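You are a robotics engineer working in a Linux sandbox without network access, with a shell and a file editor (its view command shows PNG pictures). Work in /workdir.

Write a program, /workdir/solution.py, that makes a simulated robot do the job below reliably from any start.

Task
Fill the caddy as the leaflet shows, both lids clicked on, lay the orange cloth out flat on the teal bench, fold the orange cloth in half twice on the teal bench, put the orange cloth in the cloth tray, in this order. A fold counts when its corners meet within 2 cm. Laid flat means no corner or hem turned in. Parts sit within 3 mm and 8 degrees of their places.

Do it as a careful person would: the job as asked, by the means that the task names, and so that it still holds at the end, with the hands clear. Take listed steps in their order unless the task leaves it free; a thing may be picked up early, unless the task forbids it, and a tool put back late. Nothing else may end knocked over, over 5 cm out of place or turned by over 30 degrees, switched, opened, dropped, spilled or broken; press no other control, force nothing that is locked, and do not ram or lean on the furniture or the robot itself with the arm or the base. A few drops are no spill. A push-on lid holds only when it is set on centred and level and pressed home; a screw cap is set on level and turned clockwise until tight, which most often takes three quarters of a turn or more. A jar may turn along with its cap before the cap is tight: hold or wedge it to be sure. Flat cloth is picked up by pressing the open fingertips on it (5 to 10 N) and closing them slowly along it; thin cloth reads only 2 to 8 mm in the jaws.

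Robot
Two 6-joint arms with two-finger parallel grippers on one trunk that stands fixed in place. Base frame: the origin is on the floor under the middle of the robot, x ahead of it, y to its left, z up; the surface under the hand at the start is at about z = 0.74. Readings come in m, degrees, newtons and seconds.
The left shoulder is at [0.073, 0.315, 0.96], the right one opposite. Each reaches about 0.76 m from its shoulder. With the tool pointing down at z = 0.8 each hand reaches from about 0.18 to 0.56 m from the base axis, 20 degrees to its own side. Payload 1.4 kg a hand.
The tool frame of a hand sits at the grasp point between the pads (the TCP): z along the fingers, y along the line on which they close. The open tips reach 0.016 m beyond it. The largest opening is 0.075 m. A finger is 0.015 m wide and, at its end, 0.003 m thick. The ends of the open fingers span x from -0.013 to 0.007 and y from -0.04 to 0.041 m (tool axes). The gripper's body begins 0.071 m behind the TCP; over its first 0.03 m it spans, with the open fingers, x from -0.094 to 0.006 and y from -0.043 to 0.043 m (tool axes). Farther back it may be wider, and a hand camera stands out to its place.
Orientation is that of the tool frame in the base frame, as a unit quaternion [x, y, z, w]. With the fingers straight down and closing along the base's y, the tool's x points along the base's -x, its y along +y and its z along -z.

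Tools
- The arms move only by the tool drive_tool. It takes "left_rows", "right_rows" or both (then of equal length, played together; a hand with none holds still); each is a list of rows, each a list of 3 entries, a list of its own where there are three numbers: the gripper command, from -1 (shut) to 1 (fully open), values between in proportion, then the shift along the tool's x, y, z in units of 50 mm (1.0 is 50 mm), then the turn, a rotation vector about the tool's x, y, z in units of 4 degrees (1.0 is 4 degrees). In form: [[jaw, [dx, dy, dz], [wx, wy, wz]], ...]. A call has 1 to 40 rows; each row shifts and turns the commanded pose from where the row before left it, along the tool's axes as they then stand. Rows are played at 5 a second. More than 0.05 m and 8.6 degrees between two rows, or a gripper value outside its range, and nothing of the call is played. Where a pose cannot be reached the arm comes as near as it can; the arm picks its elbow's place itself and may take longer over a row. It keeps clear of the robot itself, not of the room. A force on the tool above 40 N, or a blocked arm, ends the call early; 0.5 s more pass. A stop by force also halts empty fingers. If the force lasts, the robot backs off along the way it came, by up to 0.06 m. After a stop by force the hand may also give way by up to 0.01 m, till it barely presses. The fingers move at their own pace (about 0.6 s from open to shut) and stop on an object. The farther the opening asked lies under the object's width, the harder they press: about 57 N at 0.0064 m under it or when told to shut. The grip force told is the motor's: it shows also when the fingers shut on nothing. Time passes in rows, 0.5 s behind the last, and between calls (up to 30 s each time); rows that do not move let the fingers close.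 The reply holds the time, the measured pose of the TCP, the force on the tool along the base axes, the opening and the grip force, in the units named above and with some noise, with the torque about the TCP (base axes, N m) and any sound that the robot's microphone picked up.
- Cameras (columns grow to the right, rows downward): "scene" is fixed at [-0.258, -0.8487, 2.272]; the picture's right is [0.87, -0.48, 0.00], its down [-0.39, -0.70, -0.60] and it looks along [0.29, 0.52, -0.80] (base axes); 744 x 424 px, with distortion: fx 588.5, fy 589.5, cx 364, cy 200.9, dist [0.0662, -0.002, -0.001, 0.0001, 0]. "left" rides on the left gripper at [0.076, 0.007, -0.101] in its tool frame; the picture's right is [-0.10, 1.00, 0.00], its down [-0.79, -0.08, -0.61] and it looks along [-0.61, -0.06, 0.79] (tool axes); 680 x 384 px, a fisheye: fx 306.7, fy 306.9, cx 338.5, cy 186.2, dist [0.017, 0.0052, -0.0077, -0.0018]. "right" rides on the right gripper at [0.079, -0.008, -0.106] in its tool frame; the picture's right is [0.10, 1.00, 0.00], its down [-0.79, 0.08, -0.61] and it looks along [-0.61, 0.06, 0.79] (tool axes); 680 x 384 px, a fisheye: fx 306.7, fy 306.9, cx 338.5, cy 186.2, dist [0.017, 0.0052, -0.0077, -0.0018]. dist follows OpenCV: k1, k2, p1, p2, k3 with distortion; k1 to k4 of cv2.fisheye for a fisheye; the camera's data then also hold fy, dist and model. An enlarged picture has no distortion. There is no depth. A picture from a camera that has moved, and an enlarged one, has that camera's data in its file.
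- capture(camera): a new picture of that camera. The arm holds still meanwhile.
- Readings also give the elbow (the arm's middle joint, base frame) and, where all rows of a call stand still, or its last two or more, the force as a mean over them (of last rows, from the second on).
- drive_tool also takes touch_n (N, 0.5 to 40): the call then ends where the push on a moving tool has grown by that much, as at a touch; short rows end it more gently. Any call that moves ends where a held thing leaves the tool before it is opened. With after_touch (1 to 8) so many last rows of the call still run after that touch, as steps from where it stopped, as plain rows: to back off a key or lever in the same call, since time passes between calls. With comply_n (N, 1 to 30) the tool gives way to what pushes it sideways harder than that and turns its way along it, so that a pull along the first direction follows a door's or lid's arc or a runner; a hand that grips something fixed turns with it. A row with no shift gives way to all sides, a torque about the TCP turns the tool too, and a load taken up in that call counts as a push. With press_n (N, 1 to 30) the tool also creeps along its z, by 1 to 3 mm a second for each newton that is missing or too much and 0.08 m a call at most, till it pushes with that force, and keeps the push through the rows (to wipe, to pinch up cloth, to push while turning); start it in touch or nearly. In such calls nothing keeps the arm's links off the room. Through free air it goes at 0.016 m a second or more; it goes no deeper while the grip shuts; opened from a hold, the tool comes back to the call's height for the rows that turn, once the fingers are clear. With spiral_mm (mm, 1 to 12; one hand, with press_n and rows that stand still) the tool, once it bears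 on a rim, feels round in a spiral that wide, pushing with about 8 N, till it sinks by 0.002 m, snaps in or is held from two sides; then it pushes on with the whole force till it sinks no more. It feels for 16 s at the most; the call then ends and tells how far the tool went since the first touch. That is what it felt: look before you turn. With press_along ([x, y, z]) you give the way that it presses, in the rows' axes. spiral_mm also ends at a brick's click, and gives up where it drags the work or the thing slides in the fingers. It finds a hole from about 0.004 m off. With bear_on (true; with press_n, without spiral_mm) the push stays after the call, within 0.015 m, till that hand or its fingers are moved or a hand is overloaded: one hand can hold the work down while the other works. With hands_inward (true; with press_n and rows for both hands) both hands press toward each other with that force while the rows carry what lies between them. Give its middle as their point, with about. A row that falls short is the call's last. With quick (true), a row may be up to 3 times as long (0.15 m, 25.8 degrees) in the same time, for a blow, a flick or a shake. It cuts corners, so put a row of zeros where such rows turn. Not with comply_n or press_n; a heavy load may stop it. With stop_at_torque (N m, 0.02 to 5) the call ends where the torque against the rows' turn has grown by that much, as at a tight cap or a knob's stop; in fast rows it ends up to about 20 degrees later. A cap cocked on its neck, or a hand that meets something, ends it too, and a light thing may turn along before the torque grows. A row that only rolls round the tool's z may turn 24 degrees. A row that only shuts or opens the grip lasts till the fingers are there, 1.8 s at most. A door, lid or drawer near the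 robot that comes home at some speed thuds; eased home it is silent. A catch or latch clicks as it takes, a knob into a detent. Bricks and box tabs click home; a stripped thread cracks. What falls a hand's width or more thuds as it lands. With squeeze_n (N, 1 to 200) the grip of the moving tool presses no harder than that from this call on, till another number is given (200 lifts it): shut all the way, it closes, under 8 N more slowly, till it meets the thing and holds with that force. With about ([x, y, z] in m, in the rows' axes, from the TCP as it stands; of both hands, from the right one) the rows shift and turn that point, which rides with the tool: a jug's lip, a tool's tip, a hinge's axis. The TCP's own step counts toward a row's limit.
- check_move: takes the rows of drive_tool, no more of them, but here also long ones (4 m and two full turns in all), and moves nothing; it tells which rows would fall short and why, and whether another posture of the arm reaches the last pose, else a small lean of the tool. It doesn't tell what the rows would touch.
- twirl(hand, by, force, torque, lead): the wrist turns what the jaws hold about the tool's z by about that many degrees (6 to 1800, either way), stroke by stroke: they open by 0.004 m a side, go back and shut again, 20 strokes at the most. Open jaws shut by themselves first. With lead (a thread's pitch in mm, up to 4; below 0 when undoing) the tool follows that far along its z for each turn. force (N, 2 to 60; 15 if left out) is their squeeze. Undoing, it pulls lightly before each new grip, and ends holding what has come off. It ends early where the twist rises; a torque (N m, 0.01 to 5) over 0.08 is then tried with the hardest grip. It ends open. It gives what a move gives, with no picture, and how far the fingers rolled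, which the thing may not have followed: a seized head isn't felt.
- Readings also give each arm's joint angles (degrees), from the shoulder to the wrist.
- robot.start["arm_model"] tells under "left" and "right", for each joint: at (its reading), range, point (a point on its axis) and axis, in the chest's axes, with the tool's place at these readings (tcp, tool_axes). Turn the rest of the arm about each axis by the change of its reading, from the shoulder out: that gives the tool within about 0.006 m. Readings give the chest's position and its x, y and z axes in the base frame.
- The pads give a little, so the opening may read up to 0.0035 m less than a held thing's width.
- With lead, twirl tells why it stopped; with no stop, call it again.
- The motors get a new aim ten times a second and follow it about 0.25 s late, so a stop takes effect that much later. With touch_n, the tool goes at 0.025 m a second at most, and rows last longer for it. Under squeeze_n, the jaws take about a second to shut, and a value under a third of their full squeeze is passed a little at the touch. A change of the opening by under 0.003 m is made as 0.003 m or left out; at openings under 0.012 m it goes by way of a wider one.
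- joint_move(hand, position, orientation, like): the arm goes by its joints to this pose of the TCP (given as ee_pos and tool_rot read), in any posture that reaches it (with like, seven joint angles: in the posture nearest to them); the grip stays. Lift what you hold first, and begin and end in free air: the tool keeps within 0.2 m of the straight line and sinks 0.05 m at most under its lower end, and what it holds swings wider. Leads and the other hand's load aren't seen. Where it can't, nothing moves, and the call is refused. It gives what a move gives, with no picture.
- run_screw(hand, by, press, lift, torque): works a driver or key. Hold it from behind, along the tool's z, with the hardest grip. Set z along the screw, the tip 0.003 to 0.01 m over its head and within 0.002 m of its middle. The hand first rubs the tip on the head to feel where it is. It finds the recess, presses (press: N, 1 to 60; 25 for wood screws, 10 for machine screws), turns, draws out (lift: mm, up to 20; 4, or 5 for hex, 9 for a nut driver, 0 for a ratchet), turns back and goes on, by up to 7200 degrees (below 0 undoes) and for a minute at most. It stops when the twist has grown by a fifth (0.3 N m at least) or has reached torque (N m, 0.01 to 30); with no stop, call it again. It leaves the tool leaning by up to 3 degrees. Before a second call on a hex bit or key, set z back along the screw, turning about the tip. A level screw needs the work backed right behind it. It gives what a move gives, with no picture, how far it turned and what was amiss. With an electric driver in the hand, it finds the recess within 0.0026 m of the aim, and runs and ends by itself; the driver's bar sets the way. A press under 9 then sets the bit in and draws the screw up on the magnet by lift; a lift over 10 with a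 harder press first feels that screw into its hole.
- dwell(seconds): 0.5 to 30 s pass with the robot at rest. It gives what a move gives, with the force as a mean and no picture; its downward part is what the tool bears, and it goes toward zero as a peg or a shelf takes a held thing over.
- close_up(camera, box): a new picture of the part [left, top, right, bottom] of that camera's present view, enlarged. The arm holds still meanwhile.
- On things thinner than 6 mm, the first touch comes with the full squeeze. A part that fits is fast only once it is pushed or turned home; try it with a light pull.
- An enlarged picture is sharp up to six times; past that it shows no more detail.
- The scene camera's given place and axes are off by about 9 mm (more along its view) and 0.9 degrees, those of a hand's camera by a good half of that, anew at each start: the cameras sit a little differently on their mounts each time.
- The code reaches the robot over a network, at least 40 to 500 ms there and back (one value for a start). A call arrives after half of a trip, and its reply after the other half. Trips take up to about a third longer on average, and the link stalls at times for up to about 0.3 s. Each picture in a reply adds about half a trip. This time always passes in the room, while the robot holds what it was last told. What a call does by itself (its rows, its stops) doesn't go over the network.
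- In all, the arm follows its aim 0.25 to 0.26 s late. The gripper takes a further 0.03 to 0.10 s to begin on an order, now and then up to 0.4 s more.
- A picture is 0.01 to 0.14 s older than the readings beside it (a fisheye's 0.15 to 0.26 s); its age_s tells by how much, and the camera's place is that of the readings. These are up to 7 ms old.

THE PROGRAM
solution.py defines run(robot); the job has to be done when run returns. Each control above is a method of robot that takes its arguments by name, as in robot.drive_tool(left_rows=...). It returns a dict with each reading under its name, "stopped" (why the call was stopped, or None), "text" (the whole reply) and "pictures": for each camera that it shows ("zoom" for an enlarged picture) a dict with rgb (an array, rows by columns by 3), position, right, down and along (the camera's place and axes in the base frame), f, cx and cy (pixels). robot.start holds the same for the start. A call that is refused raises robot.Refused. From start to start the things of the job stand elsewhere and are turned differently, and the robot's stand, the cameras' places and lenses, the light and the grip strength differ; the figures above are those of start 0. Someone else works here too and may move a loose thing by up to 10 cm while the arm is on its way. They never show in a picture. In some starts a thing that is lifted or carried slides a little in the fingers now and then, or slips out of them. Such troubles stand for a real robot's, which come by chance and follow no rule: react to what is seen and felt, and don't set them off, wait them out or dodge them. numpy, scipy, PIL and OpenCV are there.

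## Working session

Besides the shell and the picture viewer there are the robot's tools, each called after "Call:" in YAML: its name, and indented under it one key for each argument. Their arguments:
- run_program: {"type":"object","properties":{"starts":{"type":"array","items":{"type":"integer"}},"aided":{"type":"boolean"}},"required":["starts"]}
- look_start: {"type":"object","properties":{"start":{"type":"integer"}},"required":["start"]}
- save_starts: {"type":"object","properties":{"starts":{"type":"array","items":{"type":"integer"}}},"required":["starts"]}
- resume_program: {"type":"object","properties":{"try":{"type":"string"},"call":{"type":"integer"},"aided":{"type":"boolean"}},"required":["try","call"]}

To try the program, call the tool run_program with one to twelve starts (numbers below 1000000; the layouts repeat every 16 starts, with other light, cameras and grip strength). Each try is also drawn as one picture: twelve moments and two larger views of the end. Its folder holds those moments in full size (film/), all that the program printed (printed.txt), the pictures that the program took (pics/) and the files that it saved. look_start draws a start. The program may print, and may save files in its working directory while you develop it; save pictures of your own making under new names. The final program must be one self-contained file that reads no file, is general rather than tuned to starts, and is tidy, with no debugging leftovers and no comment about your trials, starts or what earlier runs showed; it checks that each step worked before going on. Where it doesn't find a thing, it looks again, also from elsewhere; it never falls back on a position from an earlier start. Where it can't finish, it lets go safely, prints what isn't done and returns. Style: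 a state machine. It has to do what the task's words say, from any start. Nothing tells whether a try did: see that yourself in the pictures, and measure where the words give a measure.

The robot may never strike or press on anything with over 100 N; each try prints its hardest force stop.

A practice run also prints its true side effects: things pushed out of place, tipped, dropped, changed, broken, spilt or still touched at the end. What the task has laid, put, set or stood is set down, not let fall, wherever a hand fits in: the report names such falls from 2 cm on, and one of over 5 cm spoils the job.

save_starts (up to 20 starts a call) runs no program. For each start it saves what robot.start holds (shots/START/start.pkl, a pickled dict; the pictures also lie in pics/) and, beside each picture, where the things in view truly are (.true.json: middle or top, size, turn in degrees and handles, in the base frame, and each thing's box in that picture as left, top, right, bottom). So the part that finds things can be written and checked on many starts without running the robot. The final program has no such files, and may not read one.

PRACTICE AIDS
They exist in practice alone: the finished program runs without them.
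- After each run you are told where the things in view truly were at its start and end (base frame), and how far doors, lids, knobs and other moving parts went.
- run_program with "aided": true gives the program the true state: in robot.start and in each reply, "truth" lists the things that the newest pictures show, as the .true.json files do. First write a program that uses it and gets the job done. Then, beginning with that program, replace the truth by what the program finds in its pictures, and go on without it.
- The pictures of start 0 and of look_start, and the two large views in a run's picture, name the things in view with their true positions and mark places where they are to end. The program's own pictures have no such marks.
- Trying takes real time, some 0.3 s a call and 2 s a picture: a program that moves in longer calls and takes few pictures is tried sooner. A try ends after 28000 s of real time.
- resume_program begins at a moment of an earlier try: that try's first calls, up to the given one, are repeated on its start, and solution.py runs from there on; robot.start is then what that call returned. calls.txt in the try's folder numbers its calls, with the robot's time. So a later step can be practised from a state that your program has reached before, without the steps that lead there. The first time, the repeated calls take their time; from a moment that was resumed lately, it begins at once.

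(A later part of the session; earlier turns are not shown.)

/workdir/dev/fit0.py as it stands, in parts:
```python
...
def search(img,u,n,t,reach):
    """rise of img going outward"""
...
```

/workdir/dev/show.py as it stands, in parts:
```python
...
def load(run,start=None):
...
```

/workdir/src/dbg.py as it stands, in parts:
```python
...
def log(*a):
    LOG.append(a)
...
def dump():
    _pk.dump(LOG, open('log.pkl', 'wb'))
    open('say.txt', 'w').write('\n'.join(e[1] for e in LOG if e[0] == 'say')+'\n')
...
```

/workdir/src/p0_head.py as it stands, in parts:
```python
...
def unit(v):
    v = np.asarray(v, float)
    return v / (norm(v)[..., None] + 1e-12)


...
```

```bash
cd /workdir/dev; cat > kx.py <<'E'
import pickle,sys,re,numpy as np,glob
s=sys.argv[1]
LOG=pickle.load(open(f'/workdir/runs/109_start{s}/log.pkl','rb'))
out=[];cur=[]
for e in LOG:
    if e[0]=='keen': cur.append(e)
    elif e[0]=='say' and e[1].startswith('  tucks'):
        m=re.search(r'in (\[.*?\]) z (\[.*?\])',e[1]); b=re.search(r'blunt (\[.*?\])',e[1])
        if m:
            I=eval(m.group(1)); Z=eval(m.group(2)); B=eval(b.group(1))
            for k,c in zip((0,1,3,2),cur): out.append((s,c[1],k,I[k],Z[k],B[k],c[2],c[3]))
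        cur=[]
pickle.dump(out,open(f'/tmp/kx_{s}.pkl','wb'))
E
for s in 196 200 207 210 212 216 223 226 228 232 239 242; do python3 kx.py $s; done; for s in 196 200 207 210 212 216 223 226 228 232 239 242; do echo == $s; grep -E "tucks|TROU|flaps|checkpoint.*(spread|fold_once)" /workdir/runs/109_start$s/say.txt | cut -c1-150; done
```

```text
== 196
checkpoint 38 spread_cloth t=0
checkpoint 61 spread_cloth t=0
  tucks 120 [0] keen0132 [120, 100] blunt [-1, 6, 1, -2] in [-3, 2, -8, -2] z [6, 1, 1, 10] -21/-0 13/-0
  tucks 158 [] keen0132 [117, 100, 102, 99] blunt [-1, 5, -2, -1] in [-1, 2, -10, -1] z [7, 1, 1, 10] -10/19 5/16
checkpoint 158 fold_once t=0
  flaps l 168 w1.7 [[-137, 13, 9], [136, 13, 10]]
  flaps r 169 w1.7 [[-138, -15, 1], [143, -16, 1]]
TROUBLE take_packet 241 Trouble('not all layers are in the fingers') take_packet 
== 200
checkpoint 38 spread_cloth t=0
checkpoint 61 spread_cloth t=0
checkpoint 83 spread_cloth t=0
  tucks 124 [2] keen0132 [] blunt [4, 0, 14, 2] in [7, -1, 16, -1] z [9, 6, 2, 1] -55/10 55/10
  tucks 161 [2] keen0132 [107, 104, 106, 141] blunt [5, -3, 9, 0] in [3, -7, 5, -4] z [1, 5, 3, 1] -9/20 7/20
  tucks 200 [2] keen0132 [109, 102, 117, 135] blunt [5, -1, 8, -1] in [3, -8, 5, -5] z [1, 4, 1, 1] -9/21 7/16
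checkpoint 200 spread_cloth t=0
  tucks 256 [2] keen0132 [] blunt [1, -2, 14, -1] in [5, -7, 10, -4] z [1, 6, 1, 1] -55/10 55/10
TROUBLE drag_cloth 256 Trouble('the left hand finds no room at [0.577 0.114 0.741]') _s2 
  tucks 272 [3, 2] keen0132 [116, 110, 129, 143] blunt [1, -1, 12, 1] in [4, -7, 8, -4] z [1, 6, 1, 1] -9/20 8/15
TROUBLE drag_cloth 272 Trouble('the left hand finds no room at [0.574 0.113 0.741]') _s2 
  tucks 290 [3, 2] keen0132 [113, 109, 123, 146] blunt [2, -1, 13, -1] in [5, -6, 8, -4] z [1, 6, 1, 1] -9/19 8/16
== 207
checkpoint 43 spread_cloth t=0
checkpoint 66 spread_cloth t=0
  tucks 127 [] keen0132 [105, 91, 110, 118] blunt [3, -3, 1, 1] in [0, -4, -4, -6] z [4, 4, 1, 1] -8/19 8/21
checkpoint 127 fold_once t=0
  flaps l 137 w8.4 [[-135, 18, 4], [125, 17, 1]]
TROUBLE fold_once 137 Trouble('the cloth has bunched at the fingers') _c 
  tucks 186 [] keen0132 [107, 94, 105, 115] blunt [1, 1, 2, 4] in [-1, -3, -4, -2] z [4, 4, 1, 1] -7/14 9/20
checkpoint 186 fold_once t=0
  flaps l 198 w1.8 [[-136, 17, 4], [142, 7, 1]]
  flaps r 199 w1.8 [[-139, -12, 5], [140, -20, 1]]
== 210
checkpoint 48 spread_cloth t=0
checkpoint 73 spread_cloth t=0
checkpoint 100 spread_cloth t=0
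checkpoint 121 spread_cloth t=0
TROUBLE spread_cloth 130 Trouble('the cloth is not in the fingers') shut 
checkpoint 143 spread_cloth t=0
checkpoint 165 spread_cloth t=0
  tucks 210 [] keen0132 [99, 93, 100, 89] blunt [-1, 4, 1, -2] in [-8, -2, -4, -7] z [1, 1, 1, 1] -10/21 6/15
checkpoint 210 fold_once t=0
  flaps l 222 w1.8 [[-139, 15, 1], [141, 17, 1]]
  flaps r 223 w1.8 [[-136, -20, 1], [143, -16, 1]]
== 212
checkpoint 38 spread_cloth t=0
checkpoint 61 spread_cloth t=0
  tucks 126 [] keen0132 [97, 106, 110, 75] blunt [3, 3, 0, 4] in [-2, -3, -2, -4] z [1, 2, 10, 1] -10/21 7/15
checkpoint 126 fold_once t=0
  flaps l 137 w1.7 [[-138, 26, 1], [138, 7, 1]]
  flaps r 138 w2.0 [[-139, -7, 2], [138, -19, 12]]
TROUBLE take_packet 212 Trouble('not all layers are in the fingers') take_packet 
== 216
checkpoint 38 spread_cloth t=0
checkpoint 88 spread_cloth t=0
checkpoint 109 spread_cloth t=0
checkpoint 130 spread_cloth t=0
checkpoint 152 spread_cloth t=0
checkpoint 176 spread_cloth t=0
checkpoint 214 spread_cloth t=0
TROUBLE spread_cloth 237 Trouble('the cloth is not in the fingers') shut 
checkpoint 248 spread_cloth t=0
== 223
checkpoint 41 spread_cloth t=0
checkpoint 66 spread_cloth t=0
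  tucks 122 [0] keen0132 [142, 103] blunt [4, -1, 5, -2] in [8, -2, 1, -8] z [13, 5, 1, 2] -13/-0 21/0
TROUBLE drag_cloth 122 Trouble('the left hand finds no room at [0.564 0.18  0.741]') _s2 
  tucks 136 [0] keen0132 [146, 96] blunt [4, -1, 7, -3] in [8, -5, 2, -8] z [13, 5, 1, 2] -13/0 21/-0
TROUBLE drag_cloth 136 Trouble('the left hand finds no room at [0.565 0.18  0.741]') _s2 
  tucks 150 [0] keen0132 [143, 99] blunt [4, -1, 7, -3] in [8, -6, 2, -8] z [13, 5, 1, 2] -13/0 20/0
checkpoint 150 spread_cloth t=0
TROUBLE spread_cloth 158 Trouble('the left hand finds no room at [0.562 0.17  0.755]') _s2 
checkpoint 171 spread_cloth t=0
TROUBLE spread_cloth 182 Trouble('the cloth is not in the fingers') shut 
checkpoint 193 spread_cloth t=0
checkpoint 215 spread_cloth t=0
  tucks 260 [3] keen0132 [98, 118, 122, 73] blunt [0, 9, 10, -7] in [10, 7, -1, -1] z [1, 3, 2, 10] -8/15 8/14
  tucks 299 [] keen0132 [110, 119, 119, 84] blunt [-2, 8, 1, -6] in [5, 7, -1, -3] z [1, 3, 4, 10] -7/14 9/21
== 226
checkpoint 40 spread_cloth t=0
checkpoint 65 spread_cloth t=0
  tucks 126 [3] keen0132 [88, 92, 125, 112] blunt [-2, 2, 4, 6] in [-4, 2, -5, 9] z [1, 1, 1, 1] -11/20 5/15
  tucks 165 [3] keen0132 [90, 95, 130, 112] blunt [-1, 2, 4, 3] in [-5, -3, -5, -4] z [1, 1, 1, 1] -11/21 5/15
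checkpoint 165 spread_cloth t=0
  tucks 238 [] keen0132 [96, 95, 119, 108] blunt [-4, 1, 4, 7] in [-5, 2, -6, 10] z [1, 1, 1, 1] -11/15 5/16
checkpoint 238 fold_once t=0
  flaps l 248 w2.3 [[-141, 15, 1], [123, -1, 1]]
TROUBLE fold_once 248 Trouble('the cloth has bunched at the fingers') _c 
  tucks 298 [] keen0132 [100, 95, 121, 109] blunt [-3, 4, 5, 8] in [-4, 2, -4, 12] z [2, 1, 1, 1] -11/15 5/16
checkpoint 298 fold_once t=0
  flaps l 309 w1.7 [[-139, 11, 1], [125, 1, 1]]
  flaps r 310 w1.7 [[-135, -21, 1], [140, -13, 1]]
== 228
checkpoint 38 spread_cloth t=0
checkpoint 63 spread_cloth t=0
  tucks 118 [3] keen0132 [] blunt [-2, 6, -2, 24] in [-3, 7, -6, 43] z [9, 1, 1, 1] -54/10 55/10
checkpoint 118 spread_cloth t=0
  tucks 188 [] keen0132 [121, 90, 101, 97] blunt [-5, -3, 2, 4] in [-2, -3, -7, -7] z [8, 1, 1, 1] -10/21 5/16
checkpoint 188 fold_once t=0
  flaps l 198 w8.3 [[-133, 23, 7], [121, 13, 1]]
TROUBLE fold_once 198 Trouble('the cloth has bunched at the fingers') _c 
  tucks 249 [] keen0132 [112, 91, 105, 98] blunt [-2, 2, 3, 4] in [-3, 0, -5, -4] z [8, 1, 1, 1] -11/21 5/15
checkpoint 249 fold_once t=0
  flaps l 261 w1.8 [[-138, 18, 9], [138, 14, 1]]
  flaps r 262 w1.8 [[-140, -12, 1], [138, -21, 1]]
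== 232
checkpoint 40 spread_cloth t=0
checkpoint 65 spread_cloth t=0
checkpoint 90 spread_cloth t=0
TROUBLE spread_cloth 99 Trouble('the cloth is not in the fingers') shut 
checkpoint 146 spread_cloth t=0
  tucks 201 [0] keen0132 [133, 107] blunt [3, 4, 2, -2] in [8, -1, -3, -2] z [12, 1, 1, 14] -22/-1 12/-0
  tucks 237 [0] keen0132 [133, 106] blunt [-2, 1, 4, -2] in [4, -4, -1, -3] z [12, 1, 1, 9] -21/1 13/-0
checkpoint 237 spread_cloth t=0
  tucks 277 [0] keen0132 [136, 104] blunt [3, 4, 3, -7] in [5, -3, 0, -3] z [12, 1, 1, 11] -18/-1 16/-0
== 239
checkpoint 39 spread_cloth t=0
checkpoint 61 spread_cloth t=0
checkpoint 82 spread_cloth t=0
  tucks 146 [3] keen0132 [103, 111, 122, 112] blunt [-4, -1, 0, 9] in [-5, 1, -5, 0] z [4, 4, 1, 1] -8/15 9/20
  tucks 185 [] keen0132 [99, 107, 113, 104] blunt [-4, -1, -1, 7] in [-6, 0, -4, -2] z [3, 4, 1, 1] -7/15 9/20
checkpoint 185 fold_once t=0
  flaps l 195 w3.2 [[-140, 7, 3], [139, 9, 1]]
  flaps r 196 w2.3 [[-98, -21, 4], [139, -20, 1]]
TROUBLE fold_once 196 Trouble('the cloth has bunched at the fingers') _c 
  tucks 248 [] keen0132 [100, 106, 113, 105] blunt [-3, 2, -2, 7] in [-5, 1, -6, 1] z [3, 4, 1, 1] -8/16 8/15
checkpoint 248 fold_once t=0
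  flaps l 258 w1.7 [[-135, 12, 3], [142, 8, 1]]
  flaps r 259 w2.9 [[-124, -19, 4], [139, -22, 1]]
== 242
checkpoint 40 spread_cloth t=0
checkpoint 64 spread_cloth t=0
TROUBLE spread_cloth 78 Trouble('the cloth is not in the fingers') swing 
checkpoint 91 spread_cloth t=0
checkpoint 113 spread_cloth t=0
  tucks 154 [0] keen0132 [] blunt [16, 4, 6, 2] in [34, -1, 0, -6] z [1, 1, 1, 1] -55/10 55/10
  tucks 188 [0] keen0132 [135, 110] blunt [1, 4, 1, 2] in [6, 0, -3, -5] z [1, 1, 1, 1] -21/-0 12/-0
  tucks 227 [] keen0132 [91, 111, 114, 98] blunt [-2, 2, 2, 4] in [-7, -3, -8, -3] z [1, 1, 1, 1] -10/21 5/16
checkpoint 227 fold_once t=0
  flaps l 237 w9.6 [[-122, 17, 1], [149, 11, 1]]
TROUBLE fold_once 237 Trouble('the cloth has bunched at the fingers') _c 
  tucks 286 [] keen0132 [92, 109, 111, 100] blunt [5, 3, 4, 3] in [-1, -2, -5, -4] z [1, 1, 1, 1] -11/20 5/15
checkpoint 286 fold_once t=0
  flaps l 298 w1.8 [[-136, 16, 1], [139, 9, 1]]
  flaps r 299 w1.8 [[-137, -15, 1], [140, -23, 1]]
```

```bash
cd /workdir/dev; cat > ky.py <<'E'
import pickle,glob,numpy as np,cv2
from scipy.ndimage import gaussian_filter1d
norm=lambda a:np.linalg.norm(a,axis=-1); unit=lambda a:a/norm(a)[...,None]
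R=sum([pickle.load(open(f,'rb')) for f in sorted(glob.glob('/tmp/kx_*.pkl'))],[])
def keen(o,t,r=.011,w=.022):
    o=gaussian_filter1d(o,1.5,axis=0,mode='wrap'); c=[-1]
    for i in np.flatnonzero(norm(o-t)<w):
        rays=np.roll(o,-i,0)-o[i]; a,b=unit(rays[norm(rays)>r][[0,-1]]); c.append(a@b)
    return np.degrees(np.arccos(max(c)))
rows=[];ims=[]
for s,n,k,I,Z,B,o,t in R:
    t=t[:2]
    rows.append((I,s,n,k,Z,B,[int(keen(o,t,r)) for r in (.007,.011,.015,.02,.025)]))
    im=np.full((130,130,3),255,np.uint8); v=np.int32((t-o)[:,::-1]*1400+65); cv2.polylines(im,[v],True,(0,0,255)); cv2.putText(im,'%s:%d c%d in%d z%d'%(s,n,k,I,Z),(2,10),0,.33,(0,0,0)); cv2.putText(im,'%d b%d'%(rows[-1][-1][1],B),(2,126),0,.33,(0,0,0)); ims.append(im)
order=sorted(range(len(rows)),key=lambda i:-rows[i][0])
for i in order[:48]: print(rows[i])
ims=[ims[i] for i in order[:48]]
cv2.imwrite('/workdir/v/b.png',np.vstack([np.hstack(ims[i:i+12]) for i in range(0,48,12)]))
print(len(rows), np.percentile([r[-1] for r in rows if r[0]<=-2],[50,90,100],axis=0))
E
python3 ky.py
```

```text
(12, '226', 297, 3, 1, 8, [128, 121, 122, 126, 122])
(10, '223', 255, 0, 1, 0, [106, 98, 94, 93, 94])
(10, '226', 237, 3, 1, 7, [125, 119, 120, 124, 120])
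(9, '226', 125, 3, 1, 6, [131, 125, 124, 127, 120])
(8, '200', 272, 2, 1, 12, [151, 143, 139, 132, 122])
(8, '200', 290, 2, 1, 13, [154, 146, 141, 131, 122])
(8, '223', 121, 0, 13, 4, [149, 142, 139, 135, 125])
(8, '223', 135, 0, 13, 4, [151, 146, 141, 136, 121])
(8, '223', 149, 0, 13, 4, [150, 143, 140, 136, 120])
(8, '232', 200, 0, 12, 3, [140, 133, 134, 134, 117])
(7, '223', 256, 1, 3, 9, [123, 118, 115, 113, 115])
(7, '223', 295, 1, 3, 8, [123, 119, 114, 111, 114])
(6, '242', 187, 0, 1, 1, [143, 135, 134, 136, 116])
(5, '200', 161, 2, 3, 9, [144, 141, 137, 127, 117])
(5, '200', 200, 2, 1, 8, [147, 135, 132, 128, 121])
(5, '200', 285, 0, 1, 2, [126, 113, 108, 105, 104])
(5, '223', 294, 0, 1, -2, [113, 110, 105, 102, 100])
(5, '232', 276, 0, 12, 3, [141, 136, 133, 136, 121])
(4, '200', 267, 0, 1, 1, [125, 116, 109, 104, 104])
(4, '232', 236, 0, 12, -2, [138, 133, 133, 135, 121])
(3, '200', 156, 0, 1, 5, [113, 107, 104, 103, 100])
(3, '200', 195, 0, 1, 5, [113, 109, 106, 104, 102])
(2, '196', 120, 1, 1, 6, [106, 100, 97, 93, 91])
(2, '196', 154, 1, 1, 5, [103, 100, 96, 95, 92])
(2, '226', 122, 1, 1, 2, [94, 92, 90, 88, 87])
(2, '226', 234, 1, 1, 1, [99, 95, 93, 92, 91])
(2, '226', 294, 1, 1, 4, [99, 95, 93, 91, 90])
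(1, '239', 142, 1, 4, -1, [116, 111, 107, 102, 101])
(1, '239', 244, 1, 4, 2, [113, 106, 104, 101, 100])
(1, '239', 247, 3, 1, 7, [116, 113, 112, 111, 112])
(0, '207', 122, 0, 4, 3, [112, 105, 102, 99, 96])
(0, '228', 245, 1, 1, 2, [94, 91, 89, 89, 88])
(0, '239', 145, 3, 1, 9, [125, 122, 118, 119, 118])
(0, '239', 181, 1, 4, -1, [112, 107, 103, 101, 100])
(0, '242', 188, 1, 1, 4, [114, 110, 105, 100, 97])
(-1, '196', 153, 0, 7, -1, [124, 117, 114, 109, 105])
(-1, '196', 157, 3, 10, -1, [104, 102, 98, 97, 95])
(-1, '207', 181, 0, 4, 1, [112, 107, 103, 100, 97])
(-1, '223', 259, 3, 10, -7, [129, 122, 117, 108, 101])
(-1, '223', 260, 2, 2, 10, [71, 73, 78, 88, 94])
(-1, '223', 299, 2, 4, 1, [86, 84, 85, 89, 92])
(-1, '232', 201, 1, 1, 4, [112, 107, 104, 100, 98])
(-1, '242', 281, 0, 1, 5, [98, 92, 92, 91, 91])
(-2, '207', 185, 3, 1, 4, [109, 105, 104, 103, 102])
(-2, '210', 206, 1, 1, 4, [96, 93, 92, 91, 91])
(-2, '212', 121, 0, 1, 3, [103, 97, 93, 93, 92])
(-2, '212', 126, 2, 10, 0, [70, 75, 83, 94, 100])
(-2, '223', 122, 1, 5, -1, [106, 103, 100, 96, 96])
104 [[108. 104. 100.  98.  96.]
 [124. 118. 113. 108. 104.]
 [137. 130. 120. 115. 113.]]
```

View /workdir/v/b.png

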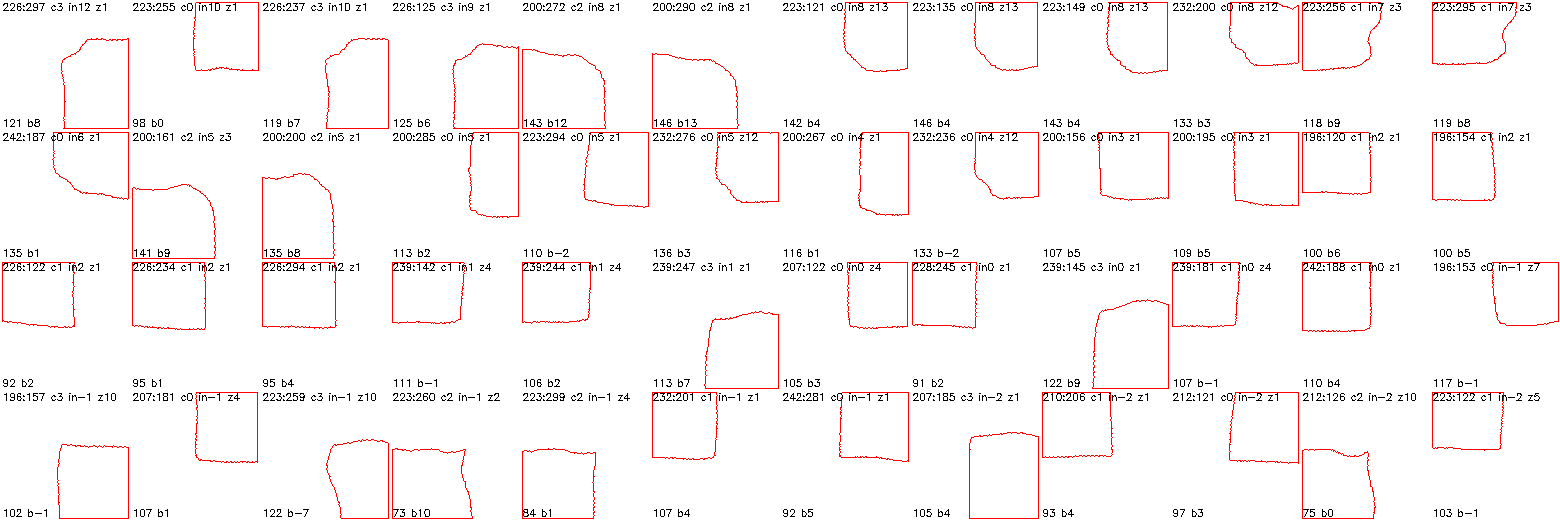

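```bash
cd /workdir/runs; for s in 196 207 210 212 226 228 239 242; do echo == $s; grep -E "^  top|see (packet|tray)|shut" 109_start$s/say.txt | sed -e 's/, /,/g' -e 's/A0.* open/open/' | cut -c1-150; done
```

```text
== 196
see packet 203 open 0.26 top 12 MAX 8 xy 5 [[-1,-2,1],[0,-3,7],[1,2,8],[-1,2,6]]
  top 212 l -36/0 tip [-28,-51,6] hem 4.0 [[-1,1,1],[0,0,7],[1,5,8],[-1,5,6]]
  top 214 l -36/0 tip [-30,-47,2] hem 7.0 [[-1,1,1],[-1,0,8],[1,6,8],[-2,5,6]]
  top 216 l -36/0 tip [-30,-46,2] hem 7.2 [[-1,1,1],[-1,0,8],[1,6,8],[-2,5,6]]
  top 218 l -36/1 tip [-30,-45,2] hem 8.0 [[-1,1,1],[-1,0,8],[1,6,8],[-2,5,6]]
  top 220 l -36/1 tip [-30,-44,2] hem 8.5 [[-1,1,1],[-1,0,8],[1,6,8],[-2,5,6]]
see packet 228 open 0.26 top 12 MAX 8 xy 5 [[-1,-2,1],[0,-3,7],[1,2,8],[-1,2,6]]
  shut w2.0 -2/-0/13
see packet 251 open 0.23 top 24 MAX 13 xy 13 [[1,-1,1],[-1,-9,6],[2,5,8],[-2,5,7]]
  shut w4.8 1/-0/13
see tray 273 open 0.26 top 26 MAX 22 xy 21 [[0,7,5],[1,-14,12],[0,3,13],[-2,3,12]]
  top 281 r -36/0 tip [-30,-51,9] hem 3.0 [[0,3,5],[1,-19,12],[0,-1,13],[-2,-1,12]]
  top 283 r -35/-0 tip [-31,-41,7] hem 4.2 [[0,3,5],[2,-18,12],[0,0,14],[-2,-1,12]]
  top 285 r -35/-0 tip [-31,-37,7] hem 4.0 [[0,3,5],[2,-18,12],[0,0,14],[-2,-1,12]]
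  top 287 r -35/-0 tip [-31,-33,7] hem 5.0 [[0,3,5],[2,-18,11],[0,0,14],[-2,-1,12]]
  top 289 r -35/-0 tip [-31,-29,7] hem 4.8 [[0,3,5],[2,-18,10],[0,-1,14],[-2,-1,12]]
  top 291 r -35/-0 tip [-31,-26,7] hem 5.5 [[0,3,5],[2,-18,10],[0,-1,14],[-2,-1,12]]
  top 293 r -35/-0 tip [-31,-21,7] hem 6.0 [[-1,3,5],[2,-17,9],[0,0,14],[-2,-1,12]]
  top 295 r -35/-0 tip [-31,-18,7] hem 8.5 [[-1,6,5],[2,-14,9],[-1,3,14],[-3,2,12]]
see tray 301 open 0.27 top 24 MAX 22 xy 21 [[0,7,5],[3,-14,11],[0,3,14],[-2,3,12]]
== 207
see packet 234 open 0.26 top 18 MAX 18 xy 18 [[3,-2,1],[0,8,7],[-1,-11,4],[-1,5,1]]
  top 242 l -36/-0 tip [-27,-51,5] hem -1.0 [[4,-8,1],[0,1,7],[-1,-17,4],[-1,-2,1]]
  top 244 l -36/0 tip [-26,-47,3] hem 2.0 [[4,-8,1],[0,1,7],[-1,-17,6],[-1,-2,1]]
  top 246 l -37/1 tip [-27,-46,3] hem 3.0 [[4,-8,1],[0,1,7],[-1,-17,6],[-1,-2,1]]
  top 248 l -37/1 tip [-27,-44,3] hem 3.0 [[4,-8,1],[0,1,7],[-1,-17,5],[-1,-2,1]]
  top 250 l -37/1 tip [-28,-42,3] hem 5.0 [[4,-8,1],[0,3,7],[-1,-16,5],[-1,-2,1]]
see packet 258 open 0.27 top 20 MAX 20 xy 20 [[4,-4,1],[-2,11,6],[-2,-10,3],[-1,3,1]]
  shut w12.4 -0/-1/12
see tray 280 open 0.27 top 24 MAX 15 xy 15 [[2,3,5],[1,-1,11],[-2,-8,9],[-1,7,5]]
  top 289 r -36/0 tip [-24,-54,11] hem 3.0 [[3,-2,5],[2,-5,11],[-1,-13,9],[0,2,5]]
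  top 291 r -35/0 tip [-25,-44,9] hem 3.5 [[3,-2,5],[2,-5,11],[-1,-13,9],[0,2,5]]
  top 293 r -35/0 tip [-26,-40,9] hem 4.0 [[3,-2,5],[2,-5,11],[-1,-13,9],[0,2,5]]
  top 295 r -35/-0 tip [-27,-36,8] hem 4.0 [[3,-2,5],[2,-5,12],[-1,-13,9],[0,2,5]]
  top 297 r -35/-0 tip [-28,-31,8] hem 5.0 [[3,-2,5],[2,-5,11],[-1,-13,9],[0,2,5]]
  top 299 r -35/-0 tip [-30,-27,7] hem 4.5 [[3,-2,5],[2,-5,12],[-1,-13,9],[0,2,5]]
  top 301 r -35/-0 tip [-31,-24,7] hem 5.5 [[4,-2,5],[2,-5,12],[-1,-13,10],[0,2,5]]
  top 303 r -35/-0 tip [-31,-19,6] hem 5.0 [[4,-2,5],[2,-5,12],[-1,-13,9],[0,2,5]]
  top 305 r -35/-0 tip [-32,-15,6] hem 6.5 [[4,-2,5],[2,-5,12],[-1,-12,9],[0,2,5]]
see tray 311 open 0.27 top 24 MAX 15 xy 15 [[2,3,5],[1,-1,11],[-2,-8,9],[-1,7,5]]
== 210
TROUBLE spread_cloth 130 Trouble('the cloth is not in the fingers') shut 
see packet 256 open 0.25 top 15 MAX 10 xy 10 [[3,-5,2],[-3,1,5],[-1,5,4],[1,-1,2]]
  top 265 l -36/-0 tip [-28,-51,4] hem 5.5 [[7,-5,2],[1,1,5],[3,5,4],[5,-1,2]]
  top 267 l -36/0 tip [-27,-47,2] hem 8.0 [[7,-4,2],[-1,1,7],[2,5,6],[5,-1,2]]
  top 269 l -37/1 tip [-27,-47,2] hem 8.5 [[7,-4,2],[-1,1,7],[2,5,6],[5,-1,2]]
  top 271 l -37/1 tip [-28,-46,2] hem 9.0 [[7,-4,2],[0,1,6],[2,5,6],[5,-1,2]]
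  top 273 l -37/1 tip [-28,-44,2] hem 9.5 [[7,-4,2],[0,2,6],[3,5,5],[5,-1,2]]
  top 275 l -37/1 tip [-29,-41,2] hem 11.7 [[7,-4,2],[0,5,5],[2,7,4],[5,-1,2]]
see packet 283 open 0.25 top 17 MAX 14 xy 14 [[4,-7,2],[-4,4,3],[-2,6,2],[2,-3,2]]
  shut w7.7 1/-1/13
see tray 303 open 0.26 top 27 MAX 9 xy 8 [[3,-2,5],[-5,-2,10],[-2,4,10],[3,0,6]]
  top 311 r -36/-0 tip [-29,-51,6] hem 3.0 [[3,-2,5],[-5,-3,11],[-2,3,11],[3,0,6]]
  top 313 r -36/-0 tip [-28,-41,6] hem 4.0 [[3,-2,5],[-5,-2,10],[-2,4,10],[3,0,6]]
  top 315 r -36/-1 tip [-29,-37,5] hem 5.2 [[2,-1,5],[-6,0,10],[-3,5,10],[2,1,6]]
  top 317 r -36/-1 tip [-29,-34,4] hem 8.5 [[1,2,5],[-8,3,10],[-5,8,9],[1,5,6]]
see tray 323 open 0.26 top 26 MAX 9 xy 9 [[4,-2,5],[-5,-2,9],[-2,4,9],[4,0,6]]
== 212
see packet 172 open 0.27 top 17 MAX 9 xy 8 [[0,1,1],[0,0,9],[1,4,1],[-1,-4,2]]
  top 181 l -36/-1 tip [-30,-49,3] hem 0.5 [[1,-3,1],[1,-4,10],[2,0,1],[0,-8,2]]
  top 183 l -36/0 tip [-29,-46,2] hem 3.5 [[1,-3,1],[1,-4,12],[2,0,1],[0,-8,2]]
  top 185 l -36/1 tip [-29,-46,2] hem 4.0 [[1,-3,1],[1,-4,12],[2,0,1],[0,-8,2]]
  top 187 l -37/1 tip [-29,-45,2] hem 4.3 [[1,-3,1],[1,-4,11],[2,0,1],[0,-8,2]]
  top 189 l -37/1 tip [-30,-41,2] hem 5.0 [[1,-3,1],[1,-1,10],[2,0,1],[0,-8,2]]
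  top 191 l -37/1 tip [-30,-39,2] hem 5.5 [[1,-3,1],[0,1,9],[2,0,1],[0,-8,2]]
see packet 199 open 0.27 top 16 MAX 11 xy 10 [[0,-1,1],[-2,4,8],[1,3,1],[-1,-6,2]]
  shut w3.1 -2/-1/12
see packet 222 open 0.26 top 17 MAX 13 xy 10 [[2,-5,1],[-2,5,9],[1,4,1],[0,-5,2]]
  shut w8.8 -2/-0/12
see tray 243 open 0.26 top 18 MAX 12 xy 9 [[1,3,5],[2,-6,14],[-1,3,6],[-2,1,6]]
  top 252 r -36/-0 tip [-27,-52,9] hem -1.0 [[2,1,5],[3,-8,14],[0,1,6],[-1,-1,6]]
  top 254 r -35/-1 tip [-29,-41,7] hem 0.5 [[2,1,5],[3,-8,14],[0,1,6],[-1,-1,6]]
  top 256 r -35/-1 tip [-31,-38,5] hem 0.5 [[2,1,5],[3,-8,15],[0,1,6],[-1,-1,6]]
  top 258 r -35/-1 tip [-30,-33,5] hem 2.3 [[1,3,5],[2,-3,14],[0,3,6],[-2,1,6]]
  top 260 r -35/-1 tip [-30,-30,4] hem 5.7 [[1,6,5],[2,0,14],[0,7,6],[-2,5,6]]
see tray 266 open 0.26 top 18 MAX 10 xy 7 [[1,2,5],[1,-5,14],[-1,3,6],[-2,1,6]]
== 226
see packet 341 open 0.26 top 18 MAX 31 xy 31 [[8,-7,1],[4,0,5],[6,-2,3],[-19,9,1]]
  top 350 l -36/0 tip [-30,-52,6] hem 2.8 [[6,-12,1],[2,-6,5],[5,-7,3],[-21,4,1]]
  top 352 l -36/1 tip [-29,-49,2] hem 6.0 [[6,-12,2],[2,-6,6],[5,-7,3],[-21,4,1]]
  top 354 l -36/1 tip [-29,-48,2] hem 6.5 [[6,-12,2],[2,-6,6],[5,-7,3],[-21,4,1]]
  top 356 l -36/1 tip [-30,-48,3] hem 6.5 [[6,-12,2],[2,-6,6],[5,-7,3],[-21,4,1]]
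  top 358 l -36/2 tip [-30,-46,2] hem 7.5 [[6,-12,1],[2,-4,5],[4,-7,3],[-21,4,1]]
see packet 366 open 0.26 top 18 MAX 31 xy 31 [[8,-7,1],[4,1,4],[6,-2,2],[-19,9,1]]
  shut w10.6 -1/-1/13
see tray 387 open 0.26 top 25 MAX 42 xy 42 [[3,9,6],[10,-8,6],[11,-13,5],[-23,13,5]]
  top 396 r -36/0 tip [-25,-53,11] hem -10.0 [[-1,-9,6],[6,-26,6],[7,-31,5],[-27,-5,5]]
  top 398 r -35/-0 tip [-27,-44,9] hem -8.5 [[-1,-9,6],[6,-26,6],[7,-31,5],[-27,-5,5]]
  top 400 r -35/-0 tip [-28,-40,8] hem -8.5 [[-1,-9,6],[6,-26,6],[7,-31,5],[-27,-5,5]]
  top 402 r -35/-0 tip [-28,-36,7] hem -8.0 [[-1,-9,6],[6,-26,6],[7,-31,5],[-27,-5,5]]
  top 404 r -35/-1 tip [-29,-31,6] hem -7.5 [[-1,-9,7],[7,-25,6],[7,-30,5],[-26,-3,5]]
  top 406 r -35/-1 tip [-30,-28,5] hem -4.5 [[-2,-6,7],[5,-22,10],[6,-27,6],[-27,0,5]]
see tray 412 open 0.27 top 24 MAX 42 xy 42 [[2,8,6],[10,-8,6],[11,-13,5],[-23,13,5]]
== 228
see packet 295 open 0.26 top 13 MAX 9 xy 9 [[2,-5,1],[-3,0,3],[0,4,1],[1,1,1]]
  top 304 l -36/-0 tip [-31,-48,6] hem 4.0 [[2,-6,1],[-3,-1,3],[0,3,1],[1,0,1]]
  top 306 l -36/0 tip [-32,-46,2] hem 5.5 [[2,-6,1],[-3,-1,3],[0,3,1],[1,0,1]]
  top 308 l -35/0 tip [-32,-44,2] hem 6.3 [[2,-6,1],[-3,0,2],[0,3,1],[1,0,1]]
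  top 310 l -35/0 tip [-33,-41,2] hem 6.5 [[2,-6,1],[-3,2,2],[0,3,1],[1,0,1]]
  top 312 l -35/1 tip [-33,-38,2] hem 10.0 [[2,-6,1],[-4,6,1],[0,3,1],[1,0,1]]
see packet 320 open 0.27 top 16 MAX 13 xy 13 [[3,-7,1],[-5,5,1],[1,3,1],[2,-1,1]]
  shut w11.9 0/-1/13
see tray 341 open 0.26 top 19 MAX 9 xy 8 [[3,-1,5],[-5,-1,8],[-1,-1,7],[3,2,5]]
  top 348 r -36/-0 tip [-34,-47,8] hem 2.3 [[3,-1,5],[-5,-1,8],[-1,-1,7],[3,2,5]]
  top 350 r -35/-0 tip [-33,-38,6] hem 3.0 [[3,-1,5],[-5,-1,8],[-1,-1,7],[3,2,5]]
  top 352 r -35/-1 tip [-34,-33,5] hem 3.5 [[3,-1,5],[-5,-1,8],[-1,-1,7],[3,2,5]]
  top 354 r -35/-1 tip [-34,-29,5] hem 4.0 [[3,-1,5],[-4,0,8],[-1,0,7],[3,2,5]]
  top 356 r -35/-1 tip [-33,-25,5] hem 7.5 [[3,3,5],[-4,4,7],[-1,3,7],[3,6,5]]
see tray 362 open 0.27 top 18 MAX 7 xy 7 [[3,-2,5],[-4,0,8],[0,-1,7],[3,2,5]]
== 239
see packet 293 open 0.26 top 32 MAX 16 xy 14 [[2,-9,1],[-7,-3,9],[5,6,1],[2,6,1]]
  top 301 l -36/-0 tip [-30,-49,4] hem -1.0 [[-3,-16,1],[-12,-10,9],[0,-2,1],[-3,-2,1]]
  top 303 l -36/-0 tip [-31,-45,1] hem 1.5 [[-3,-16,1],[-13,-10,10],[-1,-2,3],[-3,-2,1]]
  top 305 l -36/0 tip [-31,-44,2] hem 2.5 [[-3,-16,1],[-13,-10,11],[-1,-2,3],[-3,-2,1]]
  top 307 l -36/1 tip [-31,-44,1] hem 2.5 [[-3,-16,1],[-13,-10,11],[-1,-2,3],[-3,-2,1]]
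  top 309 l -36/1 tip [-31,-43,1] hem 3.0 [[-3,-16,1],[-13,-10,11],[-1,-1,3],[-3,-1,1]]
  top 311 l -36/1 tip [-32,-39,1] hem 5.0 [[-3,-16,1],[-14,-6,12],[-1,-2,3],[-3,-1,1]]
see packet 319 open 0.25 top 33 MAX 18 xy 16 [[2,-10,1],[-10,1,9],[5,4,1],[2,4,1]]
  shut w6.5 -4/0/14
see tray 341 open 0.26 top 32 MAX 19 xy 18 [[4,-5,5],[-12,-2,14],[5,4,6],[3,3,5]]
  top 348 r -36/-0 tip [-25,-53,11] hem 0.0 [[-3,-7,5],[-19,-4,14],[-2,2,6],[-4,1,5]]
  top 350 r -36/-0 tip [-26,-43,10] hem 2.2 [[-3,-7,5],[-19,-4,14],[-2,2,6],[-4,1,5]]
  top 352 r -36/-0 tip [-26,-40,10] hem 2.2 [[-3,-7,5],[-19,-3,14],[-2,2,6],[-4,1,5]]
  top 354 r -36/-0 tip [-27,-36,9] hem 2.5 [[-3,-7,5],[-19,-2,14],[-2,2,6],[-4,1,5]]
  top 356 r -37/-0 tip [-27,-33,9] hem 3.2 [[-3,-7,5],[-19,-2,14],[-2,2,6],[-4,1,5]]
  top 358 r -37/-0 tip [-29,-29,8] hem 3.0 [[-3,-7,5],[-19,-2,14],[-2,2,7],[-4,1,5]]
  top 360 r -37/-1 tip [-29,-25,8] hem 3.2 [[-3,-7,5],[-19,-2,14],[-2,2,7],[-4,1,5]]
  top 362 r -37/-1 tip [-29,-21,8] hem 3.5 [[-3,-7,5],[-19,-2,14],[-2,2,7],[-4,1,5]]
  top 364 r -37/-1 tip [-30,-17,8] hem 4.0 [[-3,-7,5],[-19,-2,12],[-2,2,6],[-4,1,5]]
  top 366 r -37/-1 tip [-31,-13,7] hem 3.5 [[-3,-7,5],[-18,-1,8],[-2,2,5],[-4,1,5]]
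see tray 372 open 0.26 top 32 MAX 18 xy 17 [[4,-5,5],[-12,-1,13],[5,4,6],[3,3,5]]
== 242
see packet 332 open 0.27 top 16 MAX 11 xy 11 [[5,-3,4],[-4,4,6],[-1,2,6],[0,-2,4]]
  top 341 l -36/-1 tip [-29,-49,3] hem 4.5 [[3,-5,5],[-5,2,7],[-3,0,6],[-1,-4,5]]
  top 343 l -36/0 tip [-28,-46,3] hem 7.2 [[3,-5,6],[-5,2,7],[-3,0,6],[-1,-4,5]]
  top 345 l -36/1 tip [-28,-46,3] hem 8.0 [[3,-5,5],[-5,2,7],[-3,0,6],[-1,-4,5]]
  top 347 l -36/1 tip [-29,-44,3] hem 8.0 [[3,-5,5],[-5,2,7],[-3,0,6],[-1,-4,5]]
  top 349 l -36/2 tip [-29,-43,3] hem 9.0 [[3,-5,5],[-5,3,6],[-3,1,6],[-1,-4,5]]
  top 351 l -36/1 tip [-29,-39,3] hem 13.0 [[3,-5,5],[-8,7,6],[-3,1,5],[-1,-4,5]]
see packet 359 open 0.26 top 17 MAX 15 xy 15 [[6,-5,5],[-5,7,5],[-1,2,5],[1,-4,4]]
  shut w12.4 0/-2/12
see tray 379 open 0.27 top 18 MAX 7 xy 7 [[4,0,13],[-3,-1,13],[-2,0,13],[1,1,13]]
  top 388 r -36/-1 tip [-32,-51,6] hem 1.5 [[4,0,13],[-3,-1,13],[-2,0,13],[1,1,13]]
  top 390 r -35/-1 tip [-31,-44,6] hem 3.0 [[4,0,13],[-3,-1,13],[-2,0,13],[1,1,13]]
  top 392 r -35/-1 tip [-33,-41,4] hem 6.5 [[2,4,13],[-5,2,13],[-4,3,13],[-1,4,13]]
see tray 398 open 0.27 top 18 MAX 7 xy 7 [[4,1,13],[-3,-1,13],[-2,0,12],[1,1,12]]
```

```bash
cd /workdir/src; sed -n 150,378p p1_arm.py
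```

```text
    def pose(self):
        return self.true_pose(self.q, self.errors)

    @property
    def stance(self):
        return stance_of(self.pose)

    @property
    def laden(self):
        return self.width > self.jaw + 0.0008 and self.jaw < 0.001

    def solve(self, pose):
        """The readings at which the tool truly has a pose, or each of many."""
        foot, tilt = self.chain.base, turn(vec(self.errors[11:], 0))
        pose = Pose(foot + (pose.p - foot - self.errors[8:11]) @ tilt, tilt.T @ pose.R)
        q = self.chain.inverse(pose)
        return q - self.error_basis(q, pose) @ self.errors[:8]

    def reaches(self, pose, margin=LIMIT_MARGIN):
        return self.chain.room(self.solve(pose)) >= margin

    def balls(self, pose):
        """The middles of balls that enclose hand and forearm."""
        elbow, end = (point[..., None, :] for point in self.chain.links(self.solve(pose)))
        return np.concatenate([carried(pose, HAND_BALLS), end + (elbow - end) * [[0], [0.28], [0.56], [0.85]]], -2)

    def comfortable(self, pose, sag=0.0):
        """Whether poses are well in reach and, even if commanded that much lower, clear of the robot's platform."""
        beyond = np.maximum(self.balls(pose)[..., ::2] - PLATFORM_EDGE - [0, sag], 0)
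        return self.reaches(pose, 2 * LIMIT_MARGIN) & np.all(norm(beyond) > BALL_RADII - 0.005, -1)

    def joints_for(self, pose):
        if not self.reaches(pose, 0.0):
            raise Trouble(f"the {self.name} hand cannot reach {np.round(pose.p, 3)}")
        return self.solve(pose)

    @property
    def lag(self):
        return self.chain.refine(self.chain.inverse(self.told), self.told) - self.q

    def commands(self, path, share=1.0):
        """Joint commands that lead each moving joint by its friction."""
        lead, before, out = self.lag.clip(*self.drag), self.q, []
        for q in path:
            moving = np.abs(q - before) > np.radians(0.025)
            way = np.sign(q - before)
            drag = np.where(way > 0, self.drag[1], self.drag[0])
            lead = np.where(moving, drag * share, lead)
            self.way = np.where(moving, way, self.way)
            before = np.where(moving, q, before)
            out.append(q + lead if self.chain.room(q + lead) > 0 else q)
        return out

    def effort(self, q, force, point=(0, 0, TIP)):
        """The lead of the joints that makes a point of the tool push with a force."""
        return self.chain.jacobian(q, to_world(self.chain.forward(q), point))[:3].T @ force / STIFFNESS

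    def learn(self, before):
        """Take the lag of the joints that have just slid as their friction."""
        lag = self.lag
        for joint, moved in enumerate(self.q - before):
            if moved * self.way[joint] > np.radians(0.08) and abs(lag[joint]) < np.radians(3):
                side = int(moved > 0)
                gain = 0.8 if abs(moved) < np.radians(3) else 0.3
                self.drag[side, joint] += gain * (lag[joint] - self.drag[side, joint])
        self.drag.sort(axis=0)


class Motion:
    """Moves the arms in true coordinates and takes pictures."""

    def __init__(self, robot):
        self.robot = robot
        self.arms = {name: Arm(name, robot.start) for name in HANDS}
        self.reply, self.snaps = robot.start, 0

    def call(self, control, **arguments):
        try:
            reply = getattr(self.robot, control)(**arguments)
        except self.robot.Refused as refusal:
            raise Trouble(f"{control} was refused: {refusal}") from refusal
        for arm in self.arms.values():
            arm.read(reply)
        self.reply = reply
        self.snaps += bool(re.search(r"heard:.*(snap|click)", reply["text"]))
        return reply

    def play(self, tracks, **options):
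        """Play lists of (commanded pose, opening), one for each arm. True if all of it ran."""
        count = max(len(track) for track in tracks.values())
        tracks = {arm: [(arm.told, arm.jaw)] + track + track[-1:] * (count - len(track))
                  for arm, track in tracks.items()}
        steps = {arm: [track[0]] for arm, track in tracks.items()}
        for i in range(count):
            pairs = {arm: track[i:i + 2] for arm, track in tracks.items()}
            size = max(max(norm(b.p - a.p) / 0.049, norm(turn_of(a.R.T @ b.R)) / np.radians(8.4))
                       for (a, _), (b, _) in pairs.values())
            parts = int(size) + 1
            for arm, ((a, _), (b, jaw)) in pairs.items():
                steps[arm] += [(between(a, b, (k + 1) / parts), jaw) for k in range(parts)]
        total = len(next(iter(steps.values()))) - 1
        return all(self._drive({arm: track[i:i + 41] for arm, track in steps.items()}, options)
                   for i in range(0, total, 40))

    def _drive(self, tracks, options):
        rows = {arm.name + "_rows": [[float(np.clip(2 * jaw / OPEN - 1, -1, 1)),
                                      (to_local(a, b.p) / 0.05).round(7).tolist(),
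                                      (np.degrees(turn_of(a.R.T @ b.R)) / 4).round(7).tolist()]
                                     for (a, _), (b, jaw) in zip(track, track[1:])]
                for arm, track in tracks.items()}
        reply = self.call("drive_tool", **rows, **options)
        cut = reply["stopped"] or "out of reach" in reply["text"]
        row = re.search(r"row (\d+)", reply["stopped"] or reply["text"]) if cut else None
        for arm, track in tracks.items():
            last = min(int(row.group(1)), len(track) - 1) if row else len(track) - 1
            arm.told, arm.jaw = track[last]
            if "row's line" in reply["text"]:
                along = unit(arm.told.p - track[last - 1][0].p)
                arm.told = shifted(arm.told, along * ((arm.chain.forward(arm.q).p - arm.told.p) @ along))
            elif cut:
                arm.told = between(track[last - 1][0], arm.told, 0.5)
            arm.astray |= bool(cut)
        if "now the measured one" in reply["text"]:
            for arm in self.arms.values():
                arm.told, arm.astray = arm.chain.forward(arm.q), False
        return not cut

    def follow(self, paths, jaws=None, share=1.0, rest=0, press=0.0, **options):
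        """Take the arms through lists of joint readings, one a row, with the fingertips pressing down so hard."""
        tracks, befores = {}, {}
        for arm, path in paths.items():
            self.regain(arm)
            openings = np.broadcast_to(arm.jaw if jaws is None else jaws, len(path))
            track = [(arm.chain.forward(q + arm.effort(q, -press * UP)), jaw)
                     for q, jaw in zip(arm.commands(path, share), openings)]
            tracks[arm], befores[arm] = track + track[-1:] * rest, arm.q
        done = self.play(tracks, **options)
        if done and not press:
            for arm, before in befores.items():
                arm.learn(before)
        return done

    @staticmethod
    def paces(length, step):
        """Parts of a way, one a row, that start and end gently."""
        count = int(np.ceil(length / step)) or 1
        weights = np.minimum(np.minimum(np.arange(1, count + 3), np.arange(count + 2, 0, -1)), 3.0)
        if count < 3:
            weights = np.ones(count)
        return np.cumsum(weights) / weights.sum()

    def through(self, ways, step, **options):
        """Move at an even pace through lists of joint readings, equally many for each arm."""
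        knots = {arm: np.array([arm.q, *way]) for arm, way in ways.items()}
        lengths = [np.maximum(norm(np.diff([arm.chain.forward(q).p for q in way], axis=0)),
                              0.25 * np.abs(np.diff(way, axis=0)).max(1)) for arm, way in knots.items()]
        marks = vec(0, np.cumsum(np.max(lengths, 0) + 1e-6))
        parts = self.paces(marks[-1], step) * marks[-1]
        return self.follow({arm: np.column_stack([np.interp(parts, marks, joint) for joint in way.T])
                            for arm, way in knots.items()}, **options)

    def straight(self, goals, step=0.02, **options):
        """Move the tools along straight lines, cutting past what is out of reach on the way."""
        ways = {}
        for arm, goal in goals.items():
            poses = [between(arm.pose, goal, part) for part in np.arange(1, 8) / 8]
            way = np.array([arm.q, *map(arm.solve, poses), arm.joints_for(goal)])
            known = np.flatnonzero(vec(1, arm.chain.room(way[1:]) >= 0))
            ways[arm] = np.column_stack([np.interp(range(1, 9), known, joint) for joint in way[known].T])
        return self.through(ways, step, **options)

    def settle(self, goals, within=0.0005, tries=5, point=np.zeros(3)):
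        """Creep on until a point of each tool is where the goals have it."""
        for _ in range(tries):
            paths = {}
            for arm, goal in goals.items():
                now = arm.pose
                if (norm(to_world(now, point) - to_world(goal, point)) > within
                        or norm(turn_of(goal.R @ now.R.T)) > np.radians(0.2) + within * 8):
                    paths[arm] = [arm.joints_for(goal)]
            if not paths or not self.follow(paths, share=0.95, rest=1):
                return

    def edge_in(self, arm, goal, onward, point, tries):
        """Come to a pose with each joint sliding as it will when the tool goes on from there, so that friction repeats."""
        self.regain(arm)
        q = arm.joints_for(goal)
        way = arm.solve(shifted(goal, onward)) - q
        side, joints = (way > 0).astype(int), np.arange(6)
        start = q - np.sign(way) * np.maximum(np.abs(way), RUN_UP)
        for _ in range(tries):
            lead = arm.drag[side, joints]
            back = start + arm.drag[1 - side, joints]
            knots = arm.q + arm.lag, back, back, start + lead, q + lead + 0.15 * (start - q), q + lead, q + lead
            parts = int(4 + norm(arm.pose.p - goal.p) / 0.01), 2, 2, 6, 3, 1
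            path = np.vstack([np.linspace(a, b, count + 1)[1:] for a, b, count in zip(knots, knots[1:], parts)])
            if not self.play({arm: [(arm.chain.forward(command), arm.jaw) for command in path]}):
                raise Trouble(f"a move was stopped: {self.reply['stopped'] or 'out of reach'}")
            arm.drag[side, joints] += 0.7 * (arm.lag - lead)
            miss = to_world(arm.pose, point) - to_world(goal, point)
            if norm(miss * [1, 1, 0.3]) < 0.0007:
                break

    def go_on(self, arm, shift, step):
        """Move on the way that the joints are sliding, with the same lead."""
        lead, pose = arm.lag, arm.pose
        return self.play({arm: [(arm.chain.forward(arm.solve(shifted(pose, shift * part)) + lead), arm.jaw)
                                for part in self.paces(norm(shift), step)]})

    def regain(self, arm):
        """In free air, make sure of the commanded pose after a call that was cut short."""
        if arm.astray:
            now, arm.astray = arm.chain.forward(arm.q), False
            with suppress(Trouble):
                self.call("joint_move", hand=arm.name, position=now.p.tolist(),
                          orientation=Rotation.from_matrix(now.R).as_quat().tolist())
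                arm.told = now

    def push(self, loads, point=(0, 0, TIP), rows=3, **options):
        """Lead each tool from where it stands so that a point of it presses with a force."""
        return self.play({arm: [(arm.chain.forward(arm.q + arm.lag + arm.effort(arm.q, force, point) * share), arm.jaw)
                                for share in np.arange(1, rows + 1) / rows] for arm, force in loads.items()}, **options)

    def grip(self, arms, opening, rows=1, **options):
        """Open or shut the fingers, evenly over some rows."""
        return self.play({arm: [(arm.told, jaw) for jaw in np.linspace(arm.jaw, opening, rows + 1)[1:]] for arm in arms}, **options)

    def picture(self, camera):
        return Picture(self.call("capture", camera=camera)["pictures"][camera])
```

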